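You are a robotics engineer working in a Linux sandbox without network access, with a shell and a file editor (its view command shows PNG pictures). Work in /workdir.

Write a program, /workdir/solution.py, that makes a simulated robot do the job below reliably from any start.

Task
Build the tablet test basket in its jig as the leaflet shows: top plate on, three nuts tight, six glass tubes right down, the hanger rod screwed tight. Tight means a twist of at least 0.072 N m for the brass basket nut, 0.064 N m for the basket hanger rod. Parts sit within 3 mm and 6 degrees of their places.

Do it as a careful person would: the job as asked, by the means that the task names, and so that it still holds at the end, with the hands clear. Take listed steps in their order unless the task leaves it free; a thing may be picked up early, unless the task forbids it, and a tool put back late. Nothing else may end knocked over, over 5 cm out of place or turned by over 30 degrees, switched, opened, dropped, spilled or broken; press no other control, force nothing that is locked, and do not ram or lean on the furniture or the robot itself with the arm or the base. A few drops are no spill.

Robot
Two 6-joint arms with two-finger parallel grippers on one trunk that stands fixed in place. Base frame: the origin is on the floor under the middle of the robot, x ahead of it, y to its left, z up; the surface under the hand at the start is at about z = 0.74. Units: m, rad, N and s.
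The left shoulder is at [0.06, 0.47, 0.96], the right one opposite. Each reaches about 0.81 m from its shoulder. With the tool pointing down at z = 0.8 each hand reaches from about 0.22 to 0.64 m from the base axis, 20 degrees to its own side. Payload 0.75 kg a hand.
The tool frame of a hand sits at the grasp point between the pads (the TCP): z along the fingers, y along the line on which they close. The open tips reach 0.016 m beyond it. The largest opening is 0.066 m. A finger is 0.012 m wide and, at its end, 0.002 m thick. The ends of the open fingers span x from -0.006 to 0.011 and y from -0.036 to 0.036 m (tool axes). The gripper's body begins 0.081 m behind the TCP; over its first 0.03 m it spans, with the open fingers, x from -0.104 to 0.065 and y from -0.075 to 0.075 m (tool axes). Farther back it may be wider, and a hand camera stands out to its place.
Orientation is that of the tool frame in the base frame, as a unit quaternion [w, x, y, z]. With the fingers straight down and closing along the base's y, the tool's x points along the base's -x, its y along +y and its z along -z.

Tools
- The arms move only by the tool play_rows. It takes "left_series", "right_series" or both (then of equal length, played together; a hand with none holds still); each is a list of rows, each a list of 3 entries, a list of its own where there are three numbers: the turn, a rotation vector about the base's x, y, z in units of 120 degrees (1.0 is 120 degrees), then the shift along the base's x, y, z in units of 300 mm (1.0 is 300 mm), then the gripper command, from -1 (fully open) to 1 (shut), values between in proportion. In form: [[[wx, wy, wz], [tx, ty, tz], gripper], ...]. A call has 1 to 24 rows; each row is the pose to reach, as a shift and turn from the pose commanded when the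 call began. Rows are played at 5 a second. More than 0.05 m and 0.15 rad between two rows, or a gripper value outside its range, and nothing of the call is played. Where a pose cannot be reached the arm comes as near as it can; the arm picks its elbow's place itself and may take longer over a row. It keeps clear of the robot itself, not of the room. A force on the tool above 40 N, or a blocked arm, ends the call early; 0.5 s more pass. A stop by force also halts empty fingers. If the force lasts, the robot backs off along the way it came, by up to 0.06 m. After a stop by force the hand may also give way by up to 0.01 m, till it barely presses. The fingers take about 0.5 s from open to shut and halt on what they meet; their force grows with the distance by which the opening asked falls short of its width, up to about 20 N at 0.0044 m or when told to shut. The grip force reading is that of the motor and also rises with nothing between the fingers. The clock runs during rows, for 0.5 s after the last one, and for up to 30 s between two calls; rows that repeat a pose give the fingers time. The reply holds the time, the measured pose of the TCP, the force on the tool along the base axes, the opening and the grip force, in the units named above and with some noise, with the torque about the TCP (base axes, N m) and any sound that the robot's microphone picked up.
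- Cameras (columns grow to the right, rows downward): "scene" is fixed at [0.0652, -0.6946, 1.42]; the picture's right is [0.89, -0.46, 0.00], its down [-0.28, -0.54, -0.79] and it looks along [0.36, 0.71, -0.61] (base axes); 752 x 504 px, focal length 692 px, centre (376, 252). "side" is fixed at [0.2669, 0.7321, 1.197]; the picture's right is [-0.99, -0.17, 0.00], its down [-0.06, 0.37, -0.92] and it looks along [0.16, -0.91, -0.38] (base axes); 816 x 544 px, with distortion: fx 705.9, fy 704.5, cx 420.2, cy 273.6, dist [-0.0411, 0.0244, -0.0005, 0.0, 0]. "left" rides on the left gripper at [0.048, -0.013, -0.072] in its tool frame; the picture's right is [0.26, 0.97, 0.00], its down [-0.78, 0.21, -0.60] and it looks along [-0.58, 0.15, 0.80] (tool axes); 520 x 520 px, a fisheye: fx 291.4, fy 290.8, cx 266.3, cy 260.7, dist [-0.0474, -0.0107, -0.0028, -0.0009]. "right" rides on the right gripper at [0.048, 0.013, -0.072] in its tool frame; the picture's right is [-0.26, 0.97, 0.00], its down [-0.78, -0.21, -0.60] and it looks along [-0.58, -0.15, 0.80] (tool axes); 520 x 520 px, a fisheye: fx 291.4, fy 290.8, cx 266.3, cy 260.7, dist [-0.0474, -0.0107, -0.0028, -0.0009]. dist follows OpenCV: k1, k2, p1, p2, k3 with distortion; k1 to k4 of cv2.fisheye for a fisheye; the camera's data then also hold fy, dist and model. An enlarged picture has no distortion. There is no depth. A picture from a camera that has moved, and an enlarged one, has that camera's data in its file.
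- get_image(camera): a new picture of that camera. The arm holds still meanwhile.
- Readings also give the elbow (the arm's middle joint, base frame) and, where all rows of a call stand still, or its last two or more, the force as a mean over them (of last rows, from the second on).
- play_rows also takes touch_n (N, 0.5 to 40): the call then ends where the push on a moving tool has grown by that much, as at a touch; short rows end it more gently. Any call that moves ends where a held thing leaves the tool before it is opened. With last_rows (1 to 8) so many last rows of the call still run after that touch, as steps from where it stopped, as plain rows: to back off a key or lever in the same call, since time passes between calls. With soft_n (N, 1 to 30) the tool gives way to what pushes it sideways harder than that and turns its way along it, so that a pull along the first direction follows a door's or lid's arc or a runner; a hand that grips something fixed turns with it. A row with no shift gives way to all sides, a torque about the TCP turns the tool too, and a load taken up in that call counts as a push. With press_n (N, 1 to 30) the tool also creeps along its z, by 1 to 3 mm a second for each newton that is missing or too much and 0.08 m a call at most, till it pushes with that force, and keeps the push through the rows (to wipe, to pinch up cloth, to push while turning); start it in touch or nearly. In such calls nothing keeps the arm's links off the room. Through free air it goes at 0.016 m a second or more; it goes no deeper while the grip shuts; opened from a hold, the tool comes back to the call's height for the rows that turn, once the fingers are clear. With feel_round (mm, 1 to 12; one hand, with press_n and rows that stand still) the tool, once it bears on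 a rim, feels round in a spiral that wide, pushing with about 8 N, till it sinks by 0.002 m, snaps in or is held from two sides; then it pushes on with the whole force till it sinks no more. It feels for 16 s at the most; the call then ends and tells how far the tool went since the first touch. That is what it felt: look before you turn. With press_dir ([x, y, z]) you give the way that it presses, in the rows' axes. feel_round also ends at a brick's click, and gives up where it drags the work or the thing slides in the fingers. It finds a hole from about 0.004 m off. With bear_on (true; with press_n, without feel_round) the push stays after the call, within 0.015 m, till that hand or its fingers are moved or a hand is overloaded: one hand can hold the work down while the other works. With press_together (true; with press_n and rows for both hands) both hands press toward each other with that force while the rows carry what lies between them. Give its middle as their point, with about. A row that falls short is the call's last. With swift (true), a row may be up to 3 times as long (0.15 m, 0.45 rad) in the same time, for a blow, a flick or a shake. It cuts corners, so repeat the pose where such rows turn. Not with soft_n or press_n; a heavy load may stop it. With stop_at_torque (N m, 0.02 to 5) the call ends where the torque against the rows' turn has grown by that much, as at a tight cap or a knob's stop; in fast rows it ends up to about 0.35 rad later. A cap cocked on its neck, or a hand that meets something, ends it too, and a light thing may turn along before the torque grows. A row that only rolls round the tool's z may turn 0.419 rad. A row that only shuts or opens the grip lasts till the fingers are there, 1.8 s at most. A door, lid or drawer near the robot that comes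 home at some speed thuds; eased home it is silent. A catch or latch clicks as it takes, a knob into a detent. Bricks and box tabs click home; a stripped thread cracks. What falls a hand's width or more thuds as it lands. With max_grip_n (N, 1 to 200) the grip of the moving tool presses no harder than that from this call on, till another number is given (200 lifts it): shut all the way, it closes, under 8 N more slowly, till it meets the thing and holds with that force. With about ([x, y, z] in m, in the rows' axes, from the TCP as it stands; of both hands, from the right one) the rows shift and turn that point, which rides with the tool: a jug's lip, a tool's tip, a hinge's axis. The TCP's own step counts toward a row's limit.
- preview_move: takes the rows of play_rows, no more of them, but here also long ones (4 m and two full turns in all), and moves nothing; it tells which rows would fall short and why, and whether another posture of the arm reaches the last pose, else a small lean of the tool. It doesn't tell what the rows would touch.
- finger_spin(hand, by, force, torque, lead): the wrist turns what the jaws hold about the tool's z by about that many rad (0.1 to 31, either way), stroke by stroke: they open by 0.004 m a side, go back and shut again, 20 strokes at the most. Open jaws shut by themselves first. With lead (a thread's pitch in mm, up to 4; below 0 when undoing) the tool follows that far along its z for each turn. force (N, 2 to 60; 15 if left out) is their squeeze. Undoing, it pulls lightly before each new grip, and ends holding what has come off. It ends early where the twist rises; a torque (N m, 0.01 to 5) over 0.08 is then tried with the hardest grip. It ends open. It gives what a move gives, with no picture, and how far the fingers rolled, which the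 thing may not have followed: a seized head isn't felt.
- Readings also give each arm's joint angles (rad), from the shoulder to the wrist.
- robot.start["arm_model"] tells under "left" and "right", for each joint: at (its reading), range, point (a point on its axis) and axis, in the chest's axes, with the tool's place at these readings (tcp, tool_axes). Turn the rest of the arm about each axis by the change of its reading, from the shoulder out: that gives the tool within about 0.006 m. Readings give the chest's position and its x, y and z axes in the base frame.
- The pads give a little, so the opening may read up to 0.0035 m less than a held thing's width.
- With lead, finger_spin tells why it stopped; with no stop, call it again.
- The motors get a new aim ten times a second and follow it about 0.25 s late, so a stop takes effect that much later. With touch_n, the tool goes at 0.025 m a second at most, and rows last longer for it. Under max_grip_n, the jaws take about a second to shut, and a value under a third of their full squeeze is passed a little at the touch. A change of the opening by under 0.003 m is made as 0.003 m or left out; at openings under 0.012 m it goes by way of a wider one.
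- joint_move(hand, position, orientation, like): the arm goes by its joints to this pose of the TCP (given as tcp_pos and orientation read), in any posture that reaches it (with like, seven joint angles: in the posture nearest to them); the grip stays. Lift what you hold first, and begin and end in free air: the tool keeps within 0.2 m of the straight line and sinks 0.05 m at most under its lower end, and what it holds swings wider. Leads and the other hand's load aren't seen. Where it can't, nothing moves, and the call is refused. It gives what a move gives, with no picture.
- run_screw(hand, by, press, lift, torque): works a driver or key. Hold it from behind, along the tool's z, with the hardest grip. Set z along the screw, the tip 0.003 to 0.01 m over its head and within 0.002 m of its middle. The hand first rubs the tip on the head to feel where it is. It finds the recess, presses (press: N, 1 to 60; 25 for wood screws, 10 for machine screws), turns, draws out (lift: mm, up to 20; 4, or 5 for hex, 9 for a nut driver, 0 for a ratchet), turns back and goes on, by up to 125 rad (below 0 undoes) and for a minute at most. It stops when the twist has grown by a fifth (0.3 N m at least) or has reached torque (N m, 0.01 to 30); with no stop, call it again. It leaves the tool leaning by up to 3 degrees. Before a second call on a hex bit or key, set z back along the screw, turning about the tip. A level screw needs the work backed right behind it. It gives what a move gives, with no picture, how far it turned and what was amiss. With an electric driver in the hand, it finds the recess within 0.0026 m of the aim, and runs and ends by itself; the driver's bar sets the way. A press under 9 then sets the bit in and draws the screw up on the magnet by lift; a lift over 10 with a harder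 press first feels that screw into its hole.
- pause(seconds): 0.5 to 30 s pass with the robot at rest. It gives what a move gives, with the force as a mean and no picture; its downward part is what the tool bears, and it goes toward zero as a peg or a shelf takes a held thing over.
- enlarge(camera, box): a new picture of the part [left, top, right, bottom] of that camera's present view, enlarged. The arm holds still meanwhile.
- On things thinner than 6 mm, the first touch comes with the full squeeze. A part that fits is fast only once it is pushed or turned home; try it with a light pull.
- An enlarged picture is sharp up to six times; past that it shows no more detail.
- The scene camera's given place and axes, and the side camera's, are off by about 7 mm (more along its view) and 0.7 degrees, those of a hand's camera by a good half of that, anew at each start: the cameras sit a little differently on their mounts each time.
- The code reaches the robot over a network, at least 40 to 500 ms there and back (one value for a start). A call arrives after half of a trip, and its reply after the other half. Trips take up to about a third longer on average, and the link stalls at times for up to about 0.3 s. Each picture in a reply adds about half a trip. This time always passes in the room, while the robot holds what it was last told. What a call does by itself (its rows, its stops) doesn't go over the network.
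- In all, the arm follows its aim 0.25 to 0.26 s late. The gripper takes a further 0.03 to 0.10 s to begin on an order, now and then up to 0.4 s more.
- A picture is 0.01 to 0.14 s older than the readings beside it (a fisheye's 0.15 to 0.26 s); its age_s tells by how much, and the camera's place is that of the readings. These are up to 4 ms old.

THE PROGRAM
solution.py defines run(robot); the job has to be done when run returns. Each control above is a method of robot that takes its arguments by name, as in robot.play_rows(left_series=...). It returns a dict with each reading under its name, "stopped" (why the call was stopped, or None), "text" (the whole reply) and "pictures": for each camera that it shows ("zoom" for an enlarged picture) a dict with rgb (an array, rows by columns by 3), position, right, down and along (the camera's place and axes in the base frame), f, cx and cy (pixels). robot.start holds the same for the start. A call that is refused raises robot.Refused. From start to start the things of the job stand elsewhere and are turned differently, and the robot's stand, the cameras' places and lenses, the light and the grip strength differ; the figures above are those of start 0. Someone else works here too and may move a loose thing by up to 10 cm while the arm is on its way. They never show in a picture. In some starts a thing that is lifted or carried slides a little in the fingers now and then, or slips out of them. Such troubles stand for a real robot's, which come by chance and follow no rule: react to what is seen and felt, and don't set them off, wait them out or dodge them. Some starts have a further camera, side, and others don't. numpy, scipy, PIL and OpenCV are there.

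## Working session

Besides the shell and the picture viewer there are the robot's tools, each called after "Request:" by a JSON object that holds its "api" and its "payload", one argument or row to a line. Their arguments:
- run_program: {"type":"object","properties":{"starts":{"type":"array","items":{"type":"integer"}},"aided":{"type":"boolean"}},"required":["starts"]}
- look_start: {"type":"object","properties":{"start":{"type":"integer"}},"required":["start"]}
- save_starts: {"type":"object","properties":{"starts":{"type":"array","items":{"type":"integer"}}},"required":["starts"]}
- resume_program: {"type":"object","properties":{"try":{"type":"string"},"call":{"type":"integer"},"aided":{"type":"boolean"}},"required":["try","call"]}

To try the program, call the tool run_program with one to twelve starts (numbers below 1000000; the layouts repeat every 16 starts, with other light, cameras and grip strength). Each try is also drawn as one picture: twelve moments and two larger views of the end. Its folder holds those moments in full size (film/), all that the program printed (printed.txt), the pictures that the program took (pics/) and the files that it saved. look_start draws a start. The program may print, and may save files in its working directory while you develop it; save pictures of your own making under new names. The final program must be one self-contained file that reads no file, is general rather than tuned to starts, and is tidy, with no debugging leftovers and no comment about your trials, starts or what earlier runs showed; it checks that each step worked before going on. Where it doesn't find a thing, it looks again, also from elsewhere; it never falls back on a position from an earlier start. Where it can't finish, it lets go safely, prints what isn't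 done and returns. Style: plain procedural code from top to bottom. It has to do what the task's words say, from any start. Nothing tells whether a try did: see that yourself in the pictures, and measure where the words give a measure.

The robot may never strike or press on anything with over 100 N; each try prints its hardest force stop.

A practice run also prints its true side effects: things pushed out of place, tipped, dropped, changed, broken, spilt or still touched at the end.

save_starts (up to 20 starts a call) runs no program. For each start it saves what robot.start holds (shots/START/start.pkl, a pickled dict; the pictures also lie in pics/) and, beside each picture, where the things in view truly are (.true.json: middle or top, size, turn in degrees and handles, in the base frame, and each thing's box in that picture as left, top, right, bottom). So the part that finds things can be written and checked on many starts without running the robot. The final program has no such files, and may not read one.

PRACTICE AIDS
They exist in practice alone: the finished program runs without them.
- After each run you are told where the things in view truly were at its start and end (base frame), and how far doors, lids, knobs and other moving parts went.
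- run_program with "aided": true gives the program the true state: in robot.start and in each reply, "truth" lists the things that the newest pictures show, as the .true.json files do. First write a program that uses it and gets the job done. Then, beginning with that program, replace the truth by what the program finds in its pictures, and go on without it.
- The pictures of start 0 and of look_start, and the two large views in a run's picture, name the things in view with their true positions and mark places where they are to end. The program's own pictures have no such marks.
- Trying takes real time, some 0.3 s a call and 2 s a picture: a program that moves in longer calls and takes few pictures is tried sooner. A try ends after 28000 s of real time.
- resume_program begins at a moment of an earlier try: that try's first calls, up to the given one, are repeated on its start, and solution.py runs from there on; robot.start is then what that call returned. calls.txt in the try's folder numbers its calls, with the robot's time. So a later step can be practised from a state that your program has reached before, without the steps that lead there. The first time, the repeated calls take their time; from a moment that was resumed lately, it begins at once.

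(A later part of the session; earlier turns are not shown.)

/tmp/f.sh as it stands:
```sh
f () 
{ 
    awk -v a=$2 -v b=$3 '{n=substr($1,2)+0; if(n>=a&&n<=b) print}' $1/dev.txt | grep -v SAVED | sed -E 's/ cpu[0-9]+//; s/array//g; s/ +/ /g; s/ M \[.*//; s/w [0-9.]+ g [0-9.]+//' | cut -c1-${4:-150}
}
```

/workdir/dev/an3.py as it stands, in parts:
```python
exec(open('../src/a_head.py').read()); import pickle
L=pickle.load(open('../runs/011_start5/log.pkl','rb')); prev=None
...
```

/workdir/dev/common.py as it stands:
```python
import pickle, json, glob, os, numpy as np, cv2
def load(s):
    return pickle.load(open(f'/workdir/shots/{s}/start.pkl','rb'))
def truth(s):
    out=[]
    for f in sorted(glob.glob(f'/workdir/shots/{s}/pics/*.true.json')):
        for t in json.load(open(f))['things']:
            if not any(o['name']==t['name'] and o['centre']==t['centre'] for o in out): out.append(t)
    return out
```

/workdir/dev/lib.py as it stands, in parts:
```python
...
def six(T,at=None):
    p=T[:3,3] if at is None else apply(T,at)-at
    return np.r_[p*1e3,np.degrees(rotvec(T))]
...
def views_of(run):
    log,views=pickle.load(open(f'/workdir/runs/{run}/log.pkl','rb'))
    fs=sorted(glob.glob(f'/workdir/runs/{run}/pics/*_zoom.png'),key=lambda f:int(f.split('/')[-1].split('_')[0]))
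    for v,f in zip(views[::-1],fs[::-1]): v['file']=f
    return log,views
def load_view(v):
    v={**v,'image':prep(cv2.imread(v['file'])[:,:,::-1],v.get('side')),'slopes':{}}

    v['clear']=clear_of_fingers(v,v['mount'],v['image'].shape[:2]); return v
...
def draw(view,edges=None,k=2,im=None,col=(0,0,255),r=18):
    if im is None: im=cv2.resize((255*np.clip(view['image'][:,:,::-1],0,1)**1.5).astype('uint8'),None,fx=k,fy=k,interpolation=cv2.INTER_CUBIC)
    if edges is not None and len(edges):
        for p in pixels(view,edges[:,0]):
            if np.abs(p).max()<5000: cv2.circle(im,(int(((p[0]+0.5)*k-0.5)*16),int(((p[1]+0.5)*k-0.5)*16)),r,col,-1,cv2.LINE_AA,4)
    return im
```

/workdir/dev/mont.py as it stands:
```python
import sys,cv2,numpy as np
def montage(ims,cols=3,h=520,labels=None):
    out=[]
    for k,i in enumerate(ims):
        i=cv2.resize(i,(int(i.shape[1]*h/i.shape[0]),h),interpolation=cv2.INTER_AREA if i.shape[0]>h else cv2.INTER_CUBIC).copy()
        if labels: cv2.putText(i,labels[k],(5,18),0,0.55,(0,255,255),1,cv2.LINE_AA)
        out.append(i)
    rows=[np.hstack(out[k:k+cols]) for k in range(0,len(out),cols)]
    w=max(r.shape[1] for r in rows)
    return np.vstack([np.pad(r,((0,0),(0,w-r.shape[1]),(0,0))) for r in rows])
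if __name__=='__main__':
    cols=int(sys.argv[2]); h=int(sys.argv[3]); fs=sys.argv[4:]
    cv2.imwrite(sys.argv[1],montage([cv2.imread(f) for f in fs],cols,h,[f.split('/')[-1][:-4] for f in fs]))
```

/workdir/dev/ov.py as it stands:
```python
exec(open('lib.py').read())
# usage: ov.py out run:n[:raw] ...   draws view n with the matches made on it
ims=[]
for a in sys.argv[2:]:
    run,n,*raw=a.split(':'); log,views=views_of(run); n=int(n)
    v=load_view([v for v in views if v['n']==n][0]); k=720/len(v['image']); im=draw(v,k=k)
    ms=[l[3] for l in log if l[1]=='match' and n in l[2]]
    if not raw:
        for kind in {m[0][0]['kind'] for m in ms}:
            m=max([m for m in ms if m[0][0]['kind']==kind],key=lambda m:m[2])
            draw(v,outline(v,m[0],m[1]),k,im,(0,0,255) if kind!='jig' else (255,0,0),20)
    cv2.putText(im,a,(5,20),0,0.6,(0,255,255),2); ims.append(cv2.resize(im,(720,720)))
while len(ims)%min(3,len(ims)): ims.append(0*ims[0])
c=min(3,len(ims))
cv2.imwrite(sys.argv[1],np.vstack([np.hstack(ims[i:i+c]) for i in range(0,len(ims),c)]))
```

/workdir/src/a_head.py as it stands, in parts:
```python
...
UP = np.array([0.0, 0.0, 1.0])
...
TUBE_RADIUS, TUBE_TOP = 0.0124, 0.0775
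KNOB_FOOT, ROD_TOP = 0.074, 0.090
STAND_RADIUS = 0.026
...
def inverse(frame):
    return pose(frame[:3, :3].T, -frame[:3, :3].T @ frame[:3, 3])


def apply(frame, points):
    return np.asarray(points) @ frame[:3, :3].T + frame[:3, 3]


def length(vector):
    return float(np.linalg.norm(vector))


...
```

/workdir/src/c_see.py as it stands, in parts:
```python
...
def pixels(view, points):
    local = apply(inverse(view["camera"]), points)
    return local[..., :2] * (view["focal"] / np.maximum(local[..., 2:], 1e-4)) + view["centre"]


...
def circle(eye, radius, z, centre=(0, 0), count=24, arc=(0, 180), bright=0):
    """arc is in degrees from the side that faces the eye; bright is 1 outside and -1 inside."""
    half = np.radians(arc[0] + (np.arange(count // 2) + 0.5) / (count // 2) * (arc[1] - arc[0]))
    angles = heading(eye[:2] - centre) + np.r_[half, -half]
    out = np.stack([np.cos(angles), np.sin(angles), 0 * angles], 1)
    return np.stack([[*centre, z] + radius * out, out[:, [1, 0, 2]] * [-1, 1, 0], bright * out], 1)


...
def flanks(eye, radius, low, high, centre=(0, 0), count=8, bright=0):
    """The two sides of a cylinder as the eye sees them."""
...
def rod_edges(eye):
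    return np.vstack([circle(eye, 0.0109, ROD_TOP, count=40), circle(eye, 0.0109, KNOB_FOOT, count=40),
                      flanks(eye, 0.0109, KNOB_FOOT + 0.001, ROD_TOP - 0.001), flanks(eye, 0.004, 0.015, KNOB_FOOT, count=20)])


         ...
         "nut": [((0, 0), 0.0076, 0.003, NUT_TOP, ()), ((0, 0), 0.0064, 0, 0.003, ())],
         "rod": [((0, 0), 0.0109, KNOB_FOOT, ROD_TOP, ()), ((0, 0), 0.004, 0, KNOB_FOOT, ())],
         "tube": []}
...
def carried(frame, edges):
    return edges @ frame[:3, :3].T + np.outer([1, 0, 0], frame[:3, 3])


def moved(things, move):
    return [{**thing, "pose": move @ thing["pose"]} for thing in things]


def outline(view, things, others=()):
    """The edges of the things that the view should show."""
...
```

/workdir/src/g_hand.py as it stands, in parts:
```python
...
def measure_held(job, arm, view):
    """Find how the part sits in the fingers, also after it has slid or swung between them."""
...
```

View /workdir/dev/a.png

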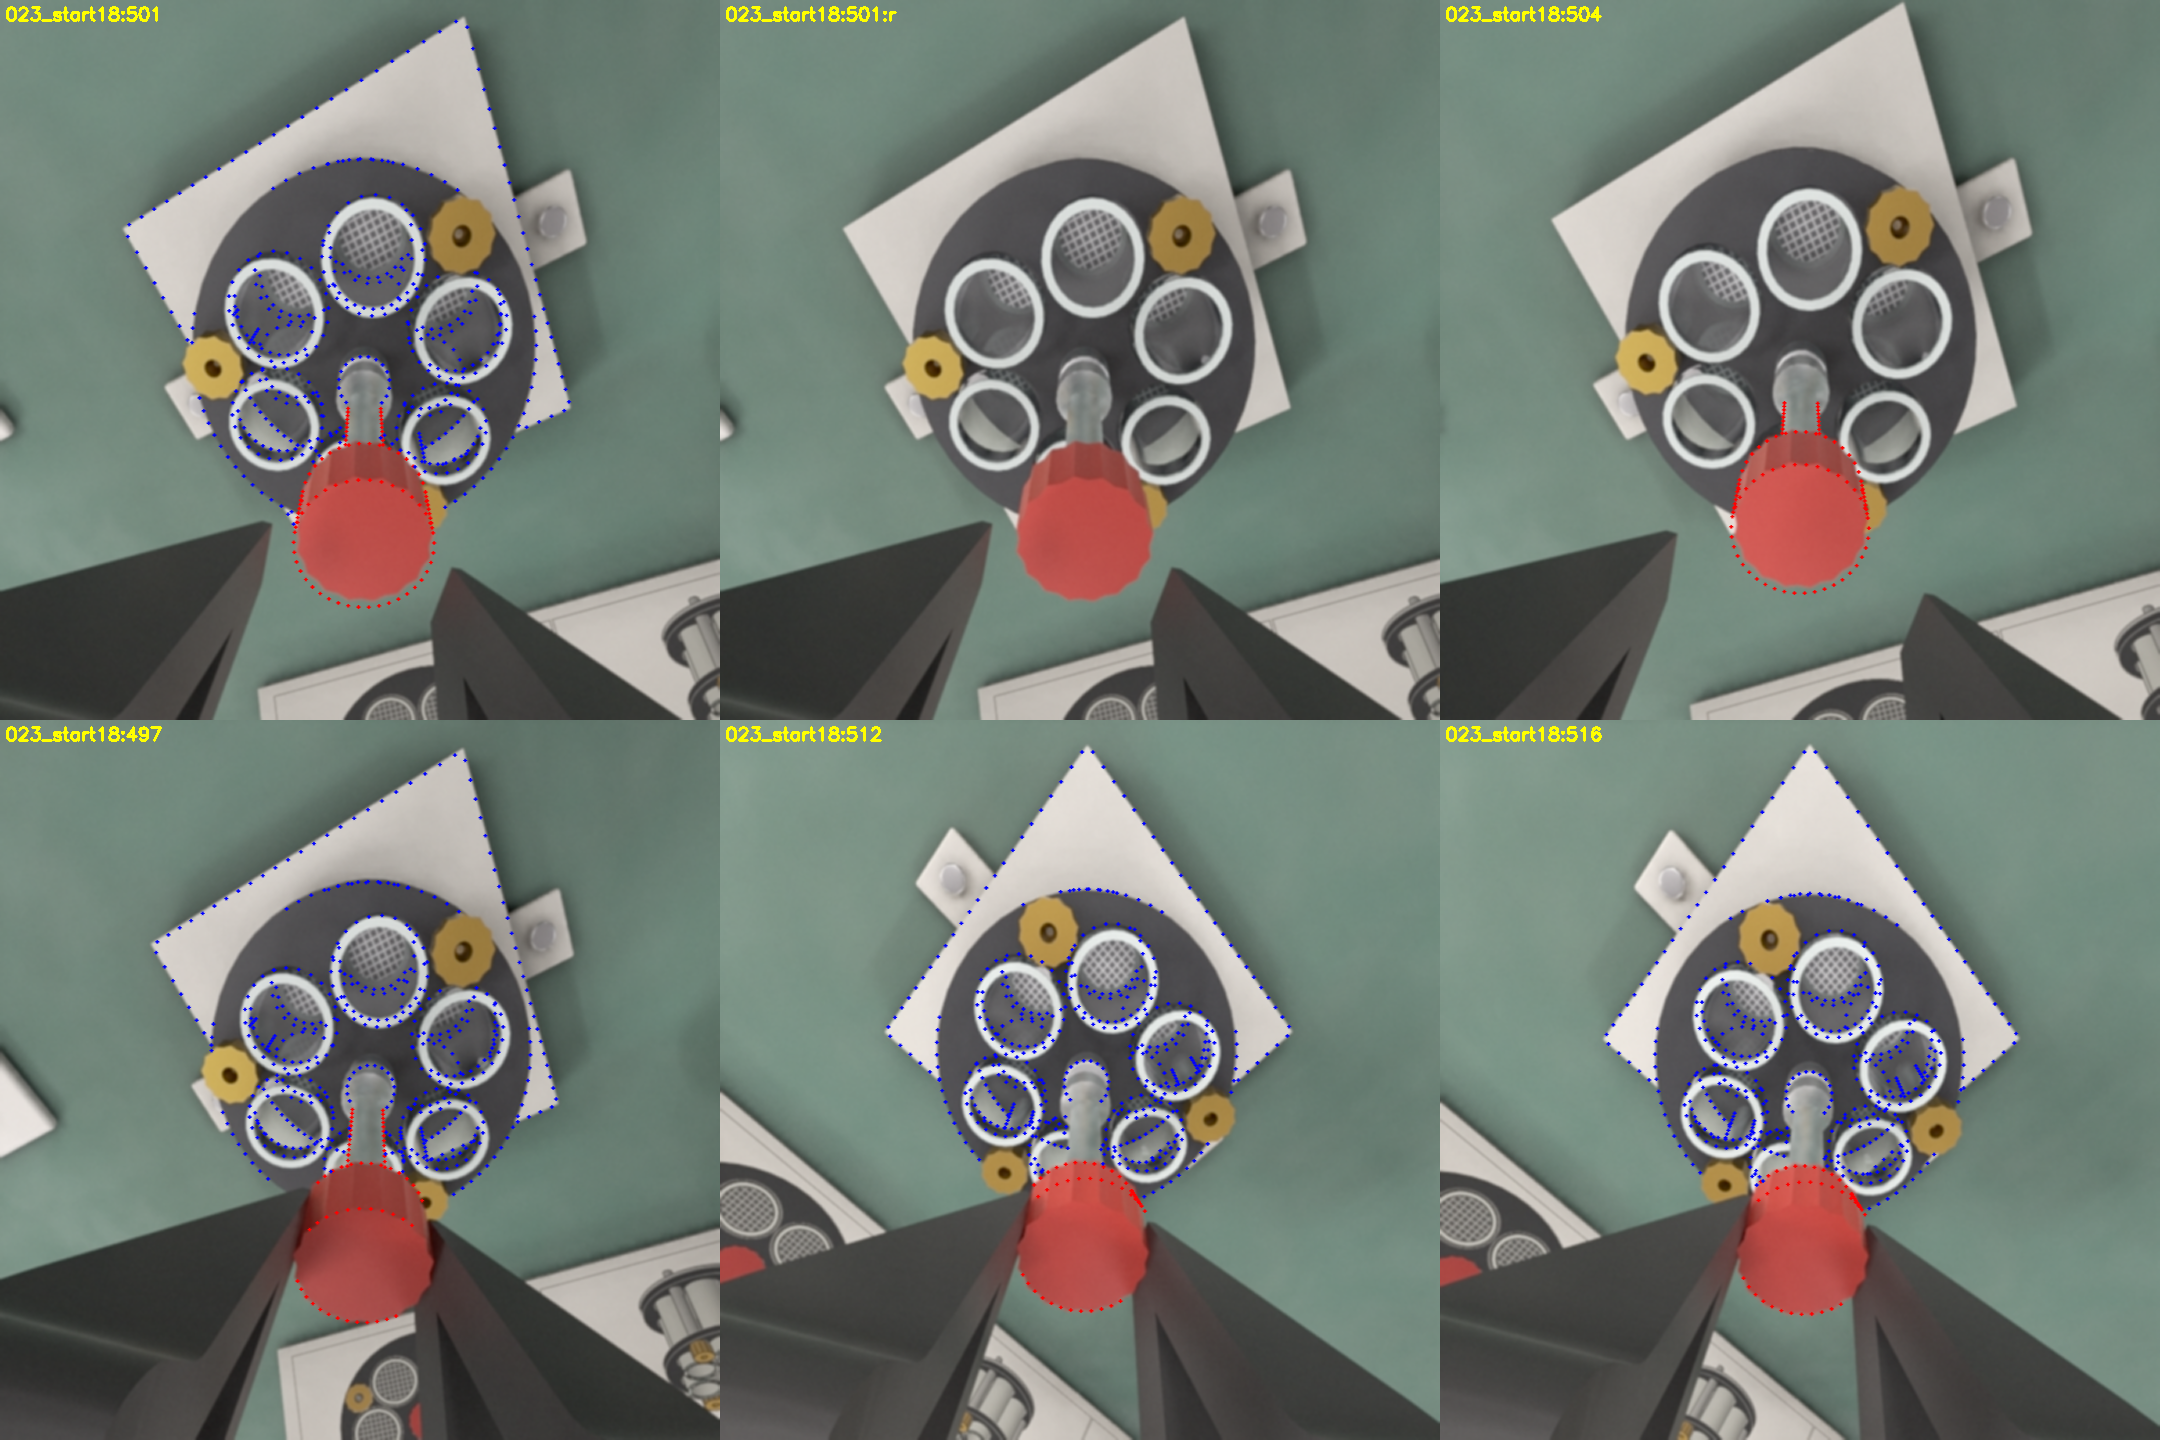

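```bash
cd /workdir/dev; python3 - <<'E'
import common
print([t for t in common.truth(2) if 'rod' in t['name'] or 'stand' in t['name']])
E
grep -A12 "PLAN rod" ../runs/022_start0/dev.txt | grep -E "held|seat|find" | cut -c1-130; python3 ov.py a.png 022_start0:249:r 022_start0:252:r 023_start18:528 2>&1 | tail -1
```

```text
[{'name': 'basket hanger rod', 'centre': [0.532, 0.306, 0.79], 'size': [0.022, 0.022, 0.09], 'yaw': 70.0, 'tilt': 0, 'foot_top_z': [0.745, 0.835], 'box': [224, 232, 242, 273]}, {'name': 'hanger stand', 'centre': [0.532, 0.306, 0.753], 'size': [0.052, 0.052, 0.026], 'yaw': -110.0, 'tilt': 0, 'foot_top_z': [0.74, 0.766], 'box': [219, 213, 254, 251]}]
[244 362s cpu55]   find_again [-0.74  0.25 -0.23  0.04 -0.02  0.  ] ['0.65']
[247 366s cpu55]   fetch held w 20.5 g 20.1 F [-0.1 -0.5 -0.2]
[249 368s cpu55]     held True [-0.04  0.29 -0.93  0.46  0.62 -0.  ] ['0.81', '0.81']
[252 373s cpu55]     held True [ 0.03 -0.16  0.07 -0.13 -0.04 -0.  ] ['0.86', '0.86']
[252 373s cpu55]     seat (array([-0.61, -0.28, -0.24,  0.17, -0.37,  0.25]), 'part', array([-1.25, -0.03, 12.14, -0.24,  0.42, -0
[258 378s cpu55]     held True [-1.04  0.09 -0.06  0.12  0.7   0.  ] ['0.89', '0.89']
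[258 378s cpu55]     seat (array([-0.94, -1.02, -0.35,  0.55, -0.38,  0.04]), 'part', array([ 0.34,  1.09,  4.74, -0.37,  0.56,  0
```

View /workdir/dev/a.png

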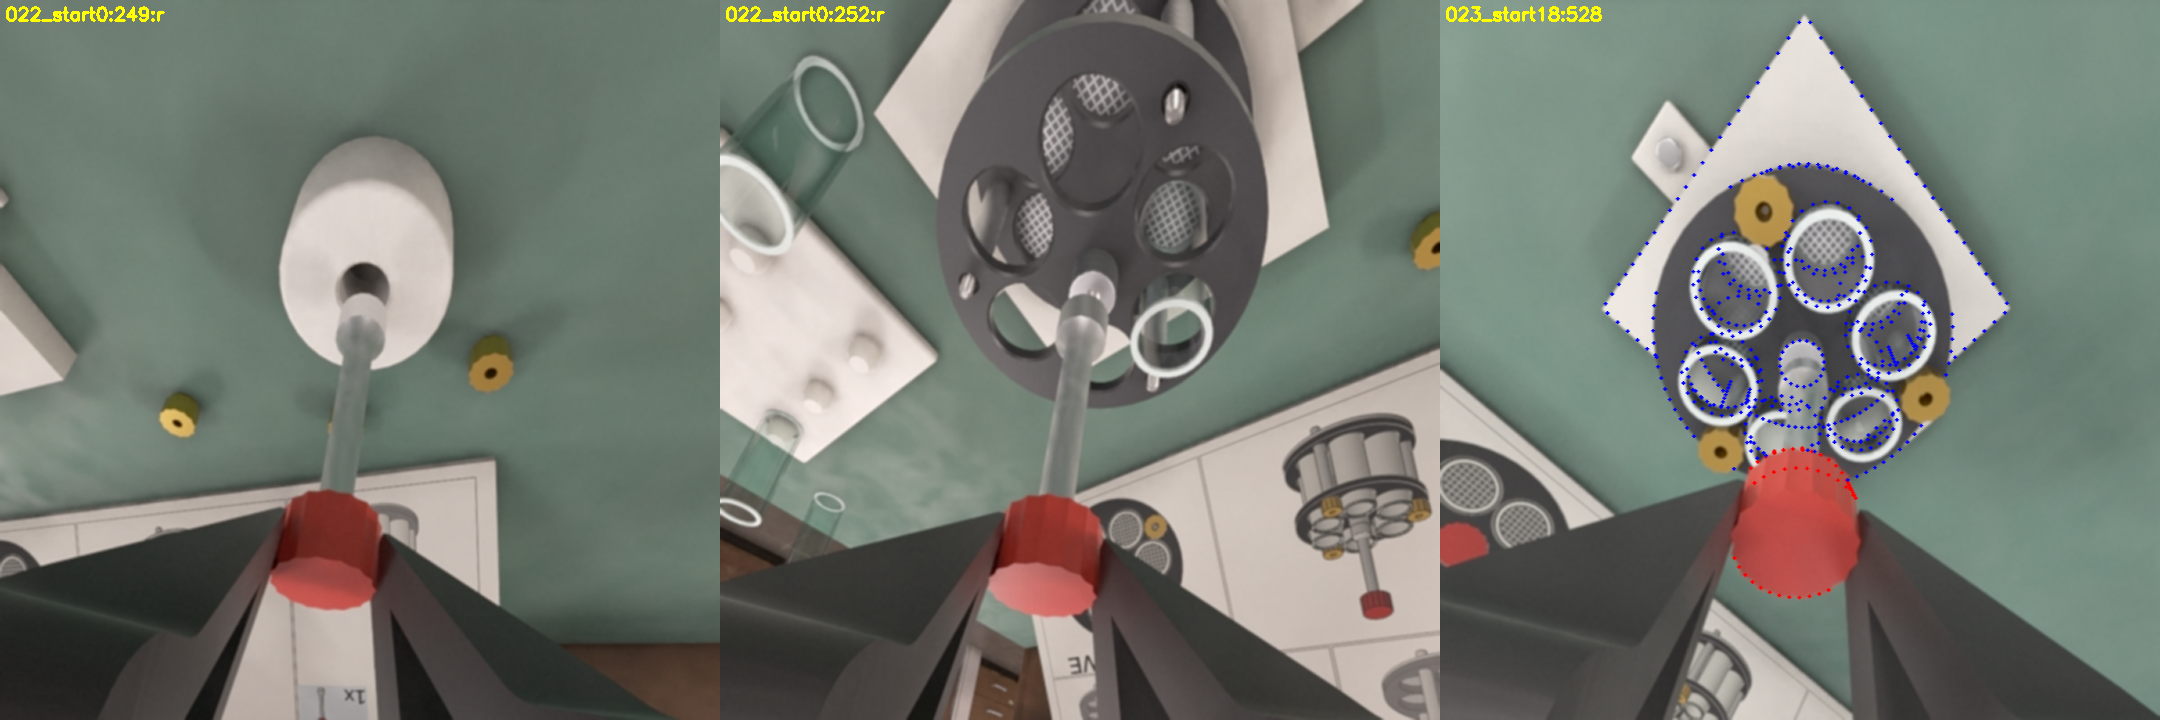

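```bash
cd /workdir/dev; cat > r1.py <<'E'
exec(open('lib.py').read())
ims=[]
for run,n in (('022_start0',249),('022_start0',252),('022_start0',258),('022_start9',None),('022_start14',None),('023_start18',490)):
    log,views=views_of(run)
    if n is None: n=[v['n'] for v in views if v['held'] and v['held']['kind']=='rod'][0]
    v=load_view([v for v in views if v['n']==n][0])
    m=max([l[3] for l in log if l[1]=='match' and n in l[2] and l[3][0][0]['kind']=='rod'],key=lambda m:m[2]); P=m[0][0]['pose']
    eye=apply(inverse(P),v['camera'][:3,3]); R,H=float(sys.argv[1]),float(sys.argv[2])
    E=carried(P,np.vstack([circle(eye,R,0,arc=(0,90),count=12),circle(eye,R,H,count=24),flanks(eye,0.004,H,0.074)]))
    k=8; c=pixels(v,apply(P,0.008*UP)); im=draw(v,E,k=k,r=24); h=int(0.016*v['focal']/length(eye)*k)
    x,y=(c*k).astype(int); ims.append(cv2.resize(im[y-h:y+h,x-h:x+h],(450,450)))
cv2.imwrite('a.png',np.vstack([np.hstack(ims[:3]),np.hstack(ims[3:])]))
E
python3 r1.py 0.006 0.014
```

```text
(no output)
```

View /workdir/dev/a.png

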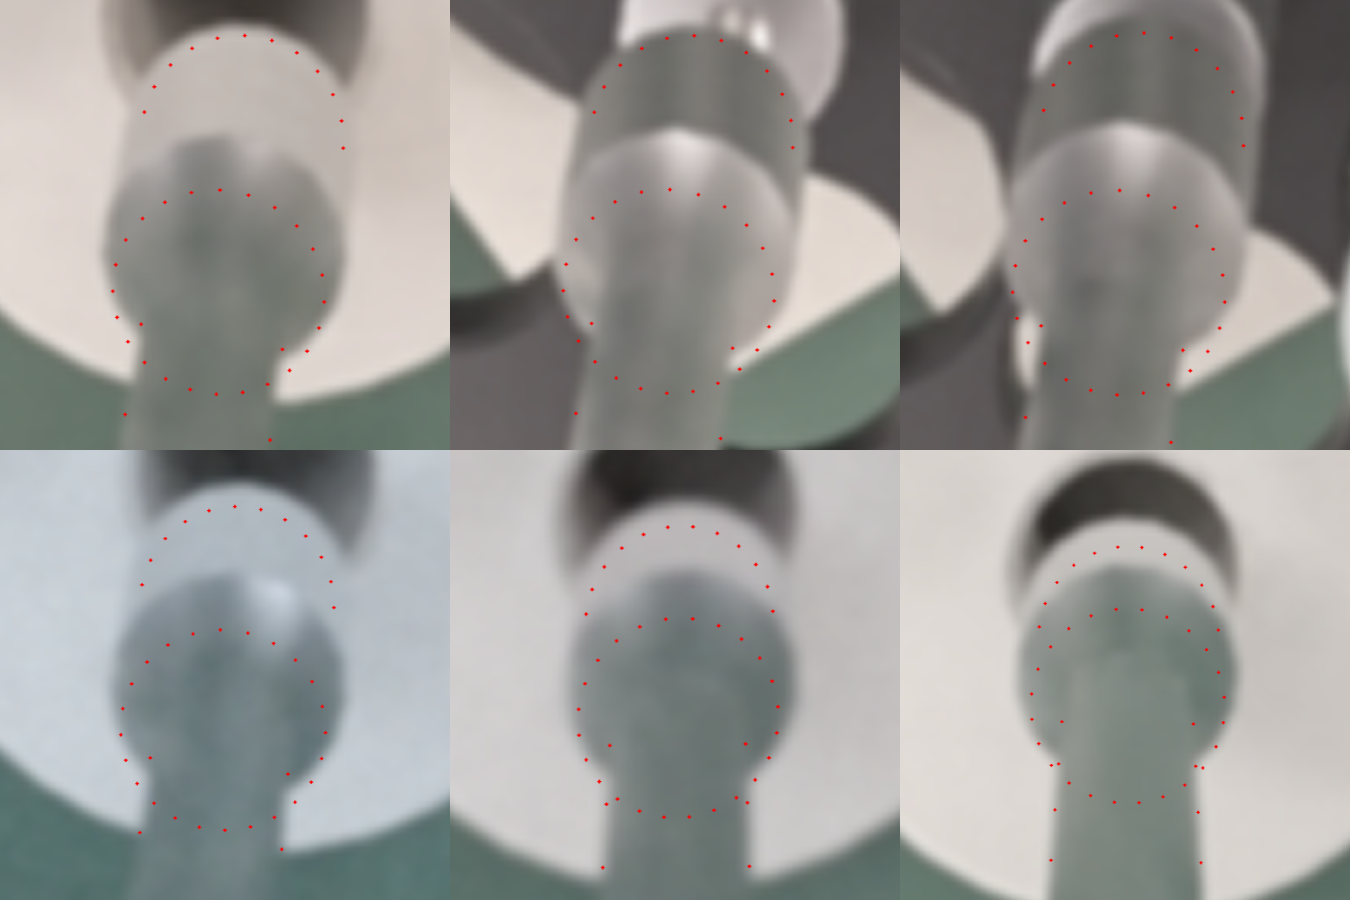

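```bash
cd /workdir/src; python3 - <<'E'
s=open('c_see.py').read()
s=s.replace('''flanks(eye, 0.0109, KNOB_FOOT + 0.001, ROD_TOP - 0.001), flanks(eye, 0.004, 0.015, KNOB_FOOT, count=20)])''',
'''flanks(eye, 0.0109, KNOB_FOOT + 0.001, ROD_TOP - 0.001), flanks(eye, 0.004, 0.02, KNOB_FOOT, count=20),
                      circle(eye, 0.007, 0, count=14, arc=(0, 90)), circle(eye, 0.007, SLEEVE_TOP, arc=(0, 130))])''')
s=s.replace('''"rod": [((0, 0), 0.0109, KNOB_FOOT, ROD_TOP, ()), ((0, 0), 0.004, 0, KNOB_FOOT, ())],''','''"rod": [((0, 0), 0.0109, KNOB_FOOT, ROD_TOP, ()), ((0, 0), 0.004, 0, KNOB_FOOT, ()), ((0, 0), 0.007, 0, SLEEVE_TOP, ())],''')
open('c_see.py','w').write(s)
s=open('a_head.py').read()
s=s.replace('KNOB_FOOT, ROD_TOP = 0.074, 0.090','SLEEVE_TOP, KNOB_FOOT, ROD_TOP = 0.010, 0.074, 0.090'); open('a_head.py','w').write(s)
E
cd ../dev; cat > r2.py <<'E'
exec(open('lib.py').read())
ims=[]
for run in sys.argv[1:]:
    log,views=views_of(run); print(run)
    for v in [v for v in views if v['held'] and v['held']['kind']=='rod'][:3]:
        v=load_view(v); thing=moved([v['held']],v['tool'])[0]; basket=[t for t in v['things'] if length(t['pose'][:2,3]-v['things'][0]['pose'][:2,3])<0.05]
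        arm={'hand':v['hand'],'held':dict(v['held'])}; located=lambda arm,q=None: v['tool']
        S=[]; _m=globals().get('_m',match)
        def match(*a,**k):
            r=_m(*a,**k); S.append(round(r[1],2)); return r
        ok=measure_held({'basket':basket},arm,v); P=v['tool']@arm['held']['pose']
        print('  ',v['n'],ok,S,six(inverse(v['held']['pose'])@arm['held']['pose']))
        eye=apply(inverse(P),v['camera'][:3,3])
        k=5; c=pixels(v,apply(P,0.008*UP)); im=draw(v,outline(v,[{**thing,'pose':P}],basket),k=k,r=24); h=int(0.016*v['focal']/length(eye)*k)
        x,y=(c*k).astype(int); ims.append(cv2.resize(im[y-h:y+h,x-h:x+h],(300,300)))
while len(ims)%6: ims.append(0*ims[0])
cv2.imwrite('a.png',np.vstack([np.hstack(ims[i:i+6]) for i in range(0,len(ims),6)]))
E
python3 r2.py 022_start{0,9} 023_start{17,18,26,27}
```

```text
022_start0
   249 True [np.float64(0.83), np.float64(0.83)] [ 0.46  0.03 -1.05  0.34  0.42 -0.  ]
   251 True [np.float64(0.87), np.float64(0.87)] [ 0.33 -0.3   0.22 -0.28 -0.36 -0.  ]
   252 True [np.float64(0.91), np.float64(0.91)] [ 0.41 -0.34  0.04 -0.24 -0.26 -0.  ]
022_start9
   180 True [np.float64(0.76), np.float64(0.75)] [-1.66  0.96 -0.43  0.31  0.77 -0.  ]
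   182 True [np.float64(0.67), np.float64(0.67)] [-0.48  0.24  0.07  0.13  0.25 -0.  ]
   183 True [np.float64(0.73), np.float64(0.73)] [-0.52  0.31  0.31  0.18  0.16 -0.  ]
023_start17
   487 True [np.float64(0.71), np.float64(0.71)] [ 0.12  0.46 -0.69  0.22  0.18 -0.  ]
   489 True [np.float64(0.48), np.float64(0.48)] [-1.25  0.07  0.05  0.16  1.02  0.  ]
   490 True [np.float64(0.54), np.float64(0.54)] [-1.56  0.13 -0.21  0.15  1.18  0.  ]
023_start18
   490 True [np.float64(0.75), np.float64(0.75)] [ 0.12 -0.32 -0.77 -0.17  0.27  0.  ]
   492 True [np.float64(0.64), np.float64(0.42)] [-0.68 -0.05  0.21 -0.08  0.54  0.  ]
   493 True [np.float64(0.65), np.float64(0.42)] [-0.5  -0.06 -0.19 -0.02  0.36  0.  ]
023_start26
   499 True [np.float64(0.78), np.float64(0.78)] [ 0.21  0.17 -0.65  0.13  0.14 -0.  ]
   501 True [np.float64(0.73), np.float64(0.73)] [-0.18  0.1   0.36  0.12  0.14 -0.  ]
   502 True [np.float64(0.7), np.float64(0.7)] [-0.05  0.08 -0.13  0.06  0.08 -0.  ]
023_start27
   499 True [np.float64(0.74), np.float64(0.75)] [ 0.93  0.33 -0.18  0.26  0.15 -0.  ]
   501 True [np.float64(0.69), np.float64(0.69)] [ 0.71  0.09  0.29  0.04 -0.43  0.  ]
   502 True [np.float64(0.68), np.float64(0.68)] [ 0.85  0.1  -0.18  0.04 -0.39  0.  ]
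```

View /workdir/dev/a.png

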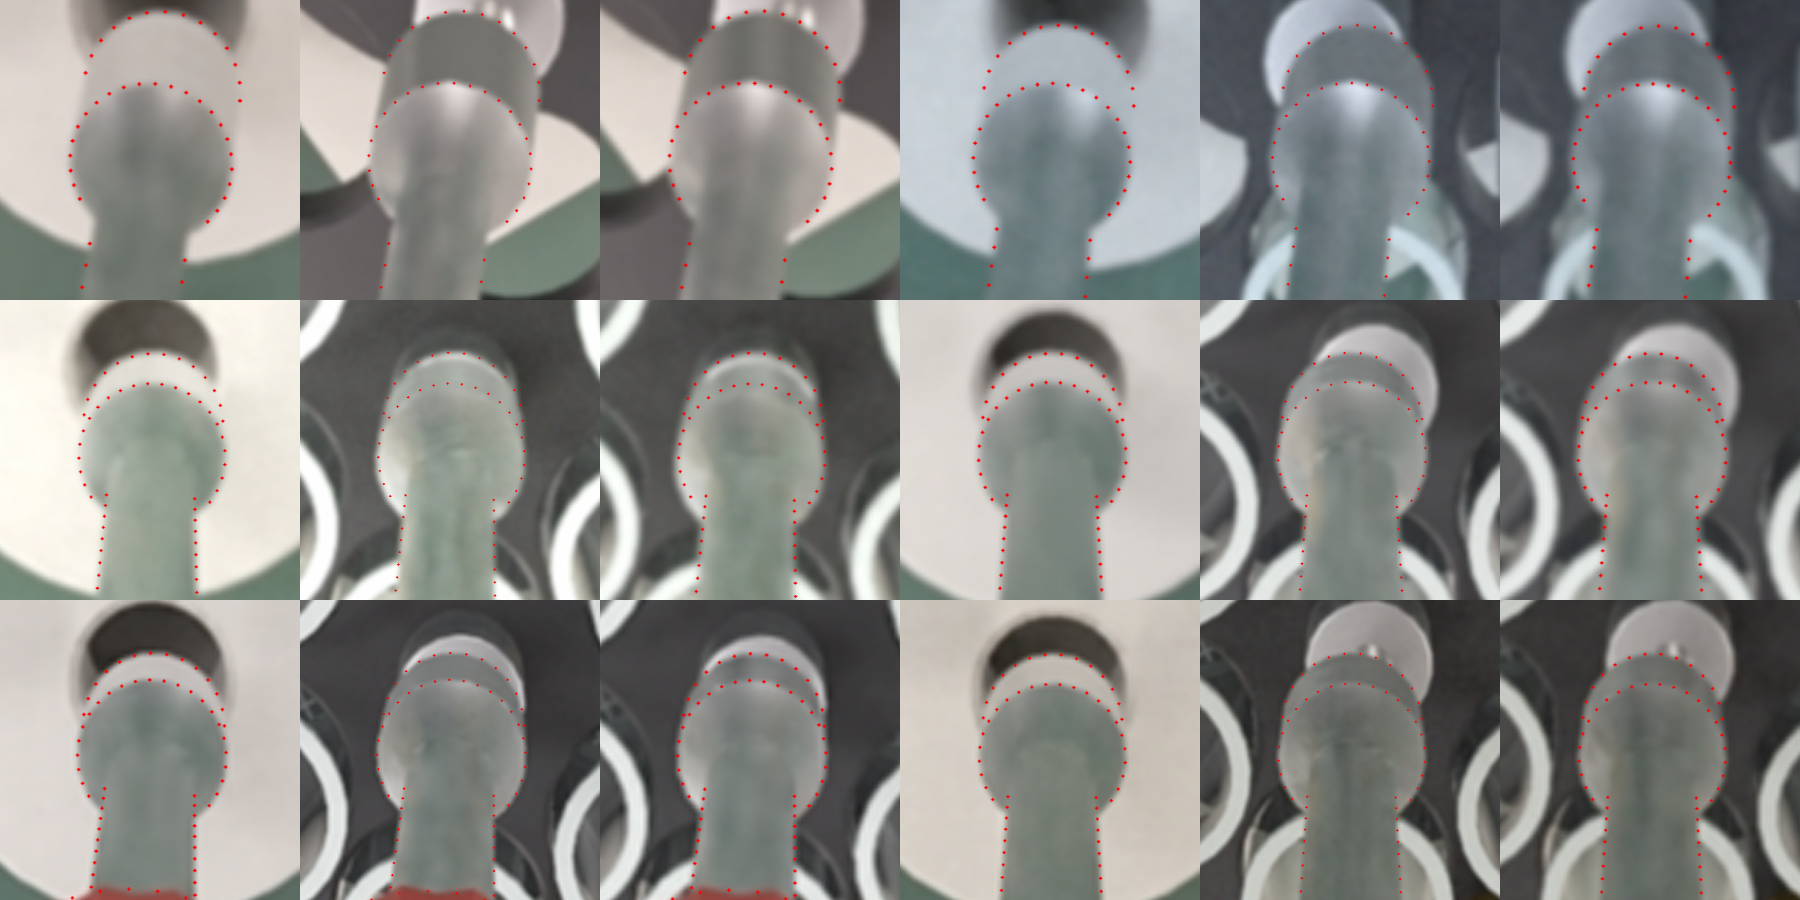

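```bash
cd /workdir/runs; . /tmp/f.sh; f 023_start25 100 135 170; echo ...; f 023_start25 165 256 170
```

```text
[100 116s] survey True tube(378,-206) tube(540,-271) tube(562,-227) nut(614,139) tube(500,-179) tube(483,-217) nut(597,94) rod(595,242) plate(357,132) nut(485,329) tube(4
[100 116s] PLAN plate left final tilt 20 cost 0.5 from [357. 132. 753.] to [498. 30. 818.] grip 10
[102 136s] find_again [ 1.96 0.43 -1.62 -0.08 -0.07 0.23] ['0.61', '0.59']
[105 141s] settle True [ 0.83 -0.33 -0.05]
[106 142s] fetch held  F [ 1. -0.3 0.1]
[108 144s] held True [ 0.12 -0.14 0.04 -0.39 0.1 0.04] ['0.50', '0.50']
[110 149s] held True [ 0.11 -0.05 -0.07 -0.16 0.04 -0.02] ['0.45', '0.45']
[110 149s] seat (([ 0.16, 0.18, 0.03, 0.09, 0.02, -0.12]), 'part', ([-2.33, 0.94, 16.69, 0.24, 0.29, -0.08])) ['0.60']
[111 151s] lower 16.5 left [-0.45 -1. 16.44 -0.11 0.1 -0.24]  F [ 3.9 -3.4 0.2]
[113 153s] settle True [ 0.19 -0.12 -0.37]
[114 155s] lower 7.5 left [ 0.55 -1.14 11.99 -0.38 -0.25 0.04]  F [-1.6 0.9 2.4]
[115 156s] lower 16.5 left [-1.7 0.17 13.56 0.12 0.16 -0.12]  F [ 2.2 -3. -1.7]
[118 160s] settle True [-0.07 -0.44 -0.76]
[119 161s] lower 7.5 left [ 1.29 -1.03 12. -0.36 -0.62 -0.11]  F [ 4.6 -3.2 4.1]
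[120 162s] lower 16.5 left [-0.67 0.08 13.88 0.26 0.34 -0.17]  F [-2.5 1.1 -1. ]
[121 164s] settle True [-0.09 0.51 -1.18]
[122 165s] lower 7.5 left [ 0.41 -0.57 12.57 -0.33 -0.23 0.25]  F [-4.7 2.8 -1.2]
[123 166s] lower 16.5 left [ 0.17 1.62 15.28 0.38 0.24 0.23]  F [-0.6 0. -0.6]
[125 169s] settle True [ 0.81 -0.21 -0.54]
[126 170s] lower 7.5 left [ 1. -1.73 11.84 -0.48 -0.22 -0.25]  F [ 1.5 -1.3 1.4]
[126 170s] snag 12 False
[126 170s] enter False [([0.492, 0.029, 0.843], -151.0, 0)]
[127 172s] lower 20.5 left [-1.39 0.67 18.7 0.28 0.14 -0.05]  F [-1.5 2.6 -2.1]
[128 172s] held True [-0.05 -0.28 0.25 -1.49 -0.46 -0.85] ['0.49', '0.49']
[128 172s] seat (([0.08, 0.26, 0.03, 0.04, 0.01, 0.01]), 'part', ([-1.35, 0.3 , 18.96, -1.16, -0.31, -1.04])) ['0.60']
[129 173s] lower 16.5 left [ 0.18 1.24 16.86 -0.09 -0.21 -0.06]  F [-2.7 1.5 -1.2]
[130 174s] settle True [0.41 0.14 0.53]
[131 176s] lower 7.5 left [ 2.16 -0.99 12.33 -0.59 -0.57 0.04]  F [ 3.2 -3.8 0.1]
[132 177s] lower 16.5 left [-1.48 -0.24 14.06 0.25 0.21 -0. ]  F [ 3.3 -2.5 -1.1]
[133 178s] settle True [-0.41 -0.1 -1.7 ]
[134 180s] lower 7.5 left [ 0.75 -1.53 11.95 -0.23 -0.2 -0.21]  F [ 0.6 -2. 3.1]
[135 181s] lower 16.5 left [ 0.62 0.9 13.3 0.2 0.07 -0.17]  F [ 2.1 -2.7 -1.2]
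...
[165 219s] settle True [-0.43 0.6 -2.24]
[166 220s] lower 7.5 left [ 1.1 -1.1 12.03 -0.38 -0.31 0.23]  F [ 5.5 -4.3 4.9]
[167 221s] lower 16.5 left [-0.72 0.52 14.37 0.06 0.13 0.24]  F [-0.3 -0.5 -1.4]
[168 223s] settle True [ 0.15 -0.24 0.01]
[169 224s] lower 7.5 left [ 0.02 -0.26 12.32 -0.35 -0.19 0.02]  F [-2. 2.6 1.1]
[170 225s] lower 16.5 left [-0.43 -0.7 15.12 0.04 0.08 -0.18]  F [ 3.6 -3.7 -0.3]
[173 229s] settle True [0.54 0.48 0.41]
[174 231s] lower 7.5 left [ 1.92 -1.97 11.82 -0.44 -0.41 0.19]  F [ 4. -4.2 4.4]
[174 231s] snag 12 False
[174 231s] enter False [([0.494, 0.029, 0.843], -155.0, 0)]
[175 232s] lower 24.5 left [-0.48 -0.63 20.88 0.12 0.16 -0. ]  F [-1. 0.2 -2.6]
[176 232s] held False [0. 0. 0. 0. 0. 0.] ['0.25', '0.25']
[176 232s] seat None ['0.25']
[177 234s] lower 20.5 left [-0.39 -0.03 19.29 0.16 -0.01 -0.04]  F [ 2.6 -2.9 -1. ]
[178 234s] held False [0. 0. 0. 0. 0. 0.] ['0.24', '0.22']
[178 234s] seat None ['0.22']
[179 235s] lower 24.5 left [ 0.57 0.27 24.42 -0.19 0.07 -0.02]  F [ 4.1 -3.8 0. ]
[179 235s] free_hand plate w 12.6
[181 239s] held False [0. 0. 0. 0. 0. 0.] ['0.28', '0.33']
[183 242s] move_one False
[238 295s] survey True tube(378,-206) plate(338,-65) nut(597,94) nut(615,138) tube(562,-227) tube(483,-217) tube(540,-271) tube(500,-179) nut(486,329) rod(595,242) tube(4
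[238 295s] PLAN plate left final tilt 20 cost 0.7 from [338. -65. 752.] to [498. 30. 818.] grip 10
[241 319s] find_again [ 0.74 1.15 -1.95 -0.11 -0.03 -0.16] ['0.64', '0.59']
[243 323s] settle True [ 0.46 -0.53 -0.39]
[244 324s] fetch held  F [ 0.7 -1.1 0.2]
[246 326s] held True [ 0.39 0.35 -0.45 0.51 -0.4 0.23] ['0.57', '0.57']
[248 332s] held True [ 0.05 -0.07 -0.1 0.06 -0.06 -0.1 ] ['0.53', '0.53']
[248 332s] seat (([-0.42, -0.74, -0.1 , -0.01, 0.1 , 0.07]), 'part', ([-0.09, 1.81, 18.45, 0.2 , -0.17, -0.42])) ['0.63']
[249 333s] lower 16.5 left [-0.61 -0.15 14.68 -0.02 0.09 -0.2 ]  F [ 5.3 -5.1 -0.6]
[251 335s] settle True [ 0.56 0.2 -1.53]
[252 337s] lower 7.5 left [ 0.98 0.21 6.84 0.01 -0.05 -0.07]  F [-1.9 2.4 -1.7]
[252 337s] snag 12 True
[253 338s] lower -1.0 left [ 0.89 0.31 -0.89 0.12 -0.12 0.06]  F [-2.5 2. -0.4]
[253 338s] enter True [([0.491, 0.031, 0.83], -90.0, 0)]
[256 341s] inspect [ 0.64 0.25 -0.26 -0.74 0.48 -0.05] ['0.62', '0.53', '0.29'] [([0.491, 0.031, 0.83], -90.0, 0)]
[256 341s] move_one True
[256 341s] PLAN nut left final tilt 20 cost 1.8 from [486. 329. 747.] to [539. 30. 824.] grip 5
```

```bash
cd /workdir/dev; grep -h "find_again" ../runs/02[23]*/dev.txt | grep "', '" | sed -E 's/.*\] \[/[/' | tr '\n' ' '; python3 ov.py a.png 023_start25:102 023_start25:102:r 023_start25:108:r
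```

```text
['0.77', '0.70'] ['0.76', '0.75'] ['0.79', '0.71'] ['0.60', '0.60'] ['0.78', '0.70'] ['0.59', '0.57'] ['0.68', '0.65'] ['0.84', '0.78'] ['0.70', '0.68'] ['0.77', '0.69'] ['0.61', '0.59'] ['0.64', '0.59'] ['0.85', '0.74'] ['0.78', '0.70'] 
```

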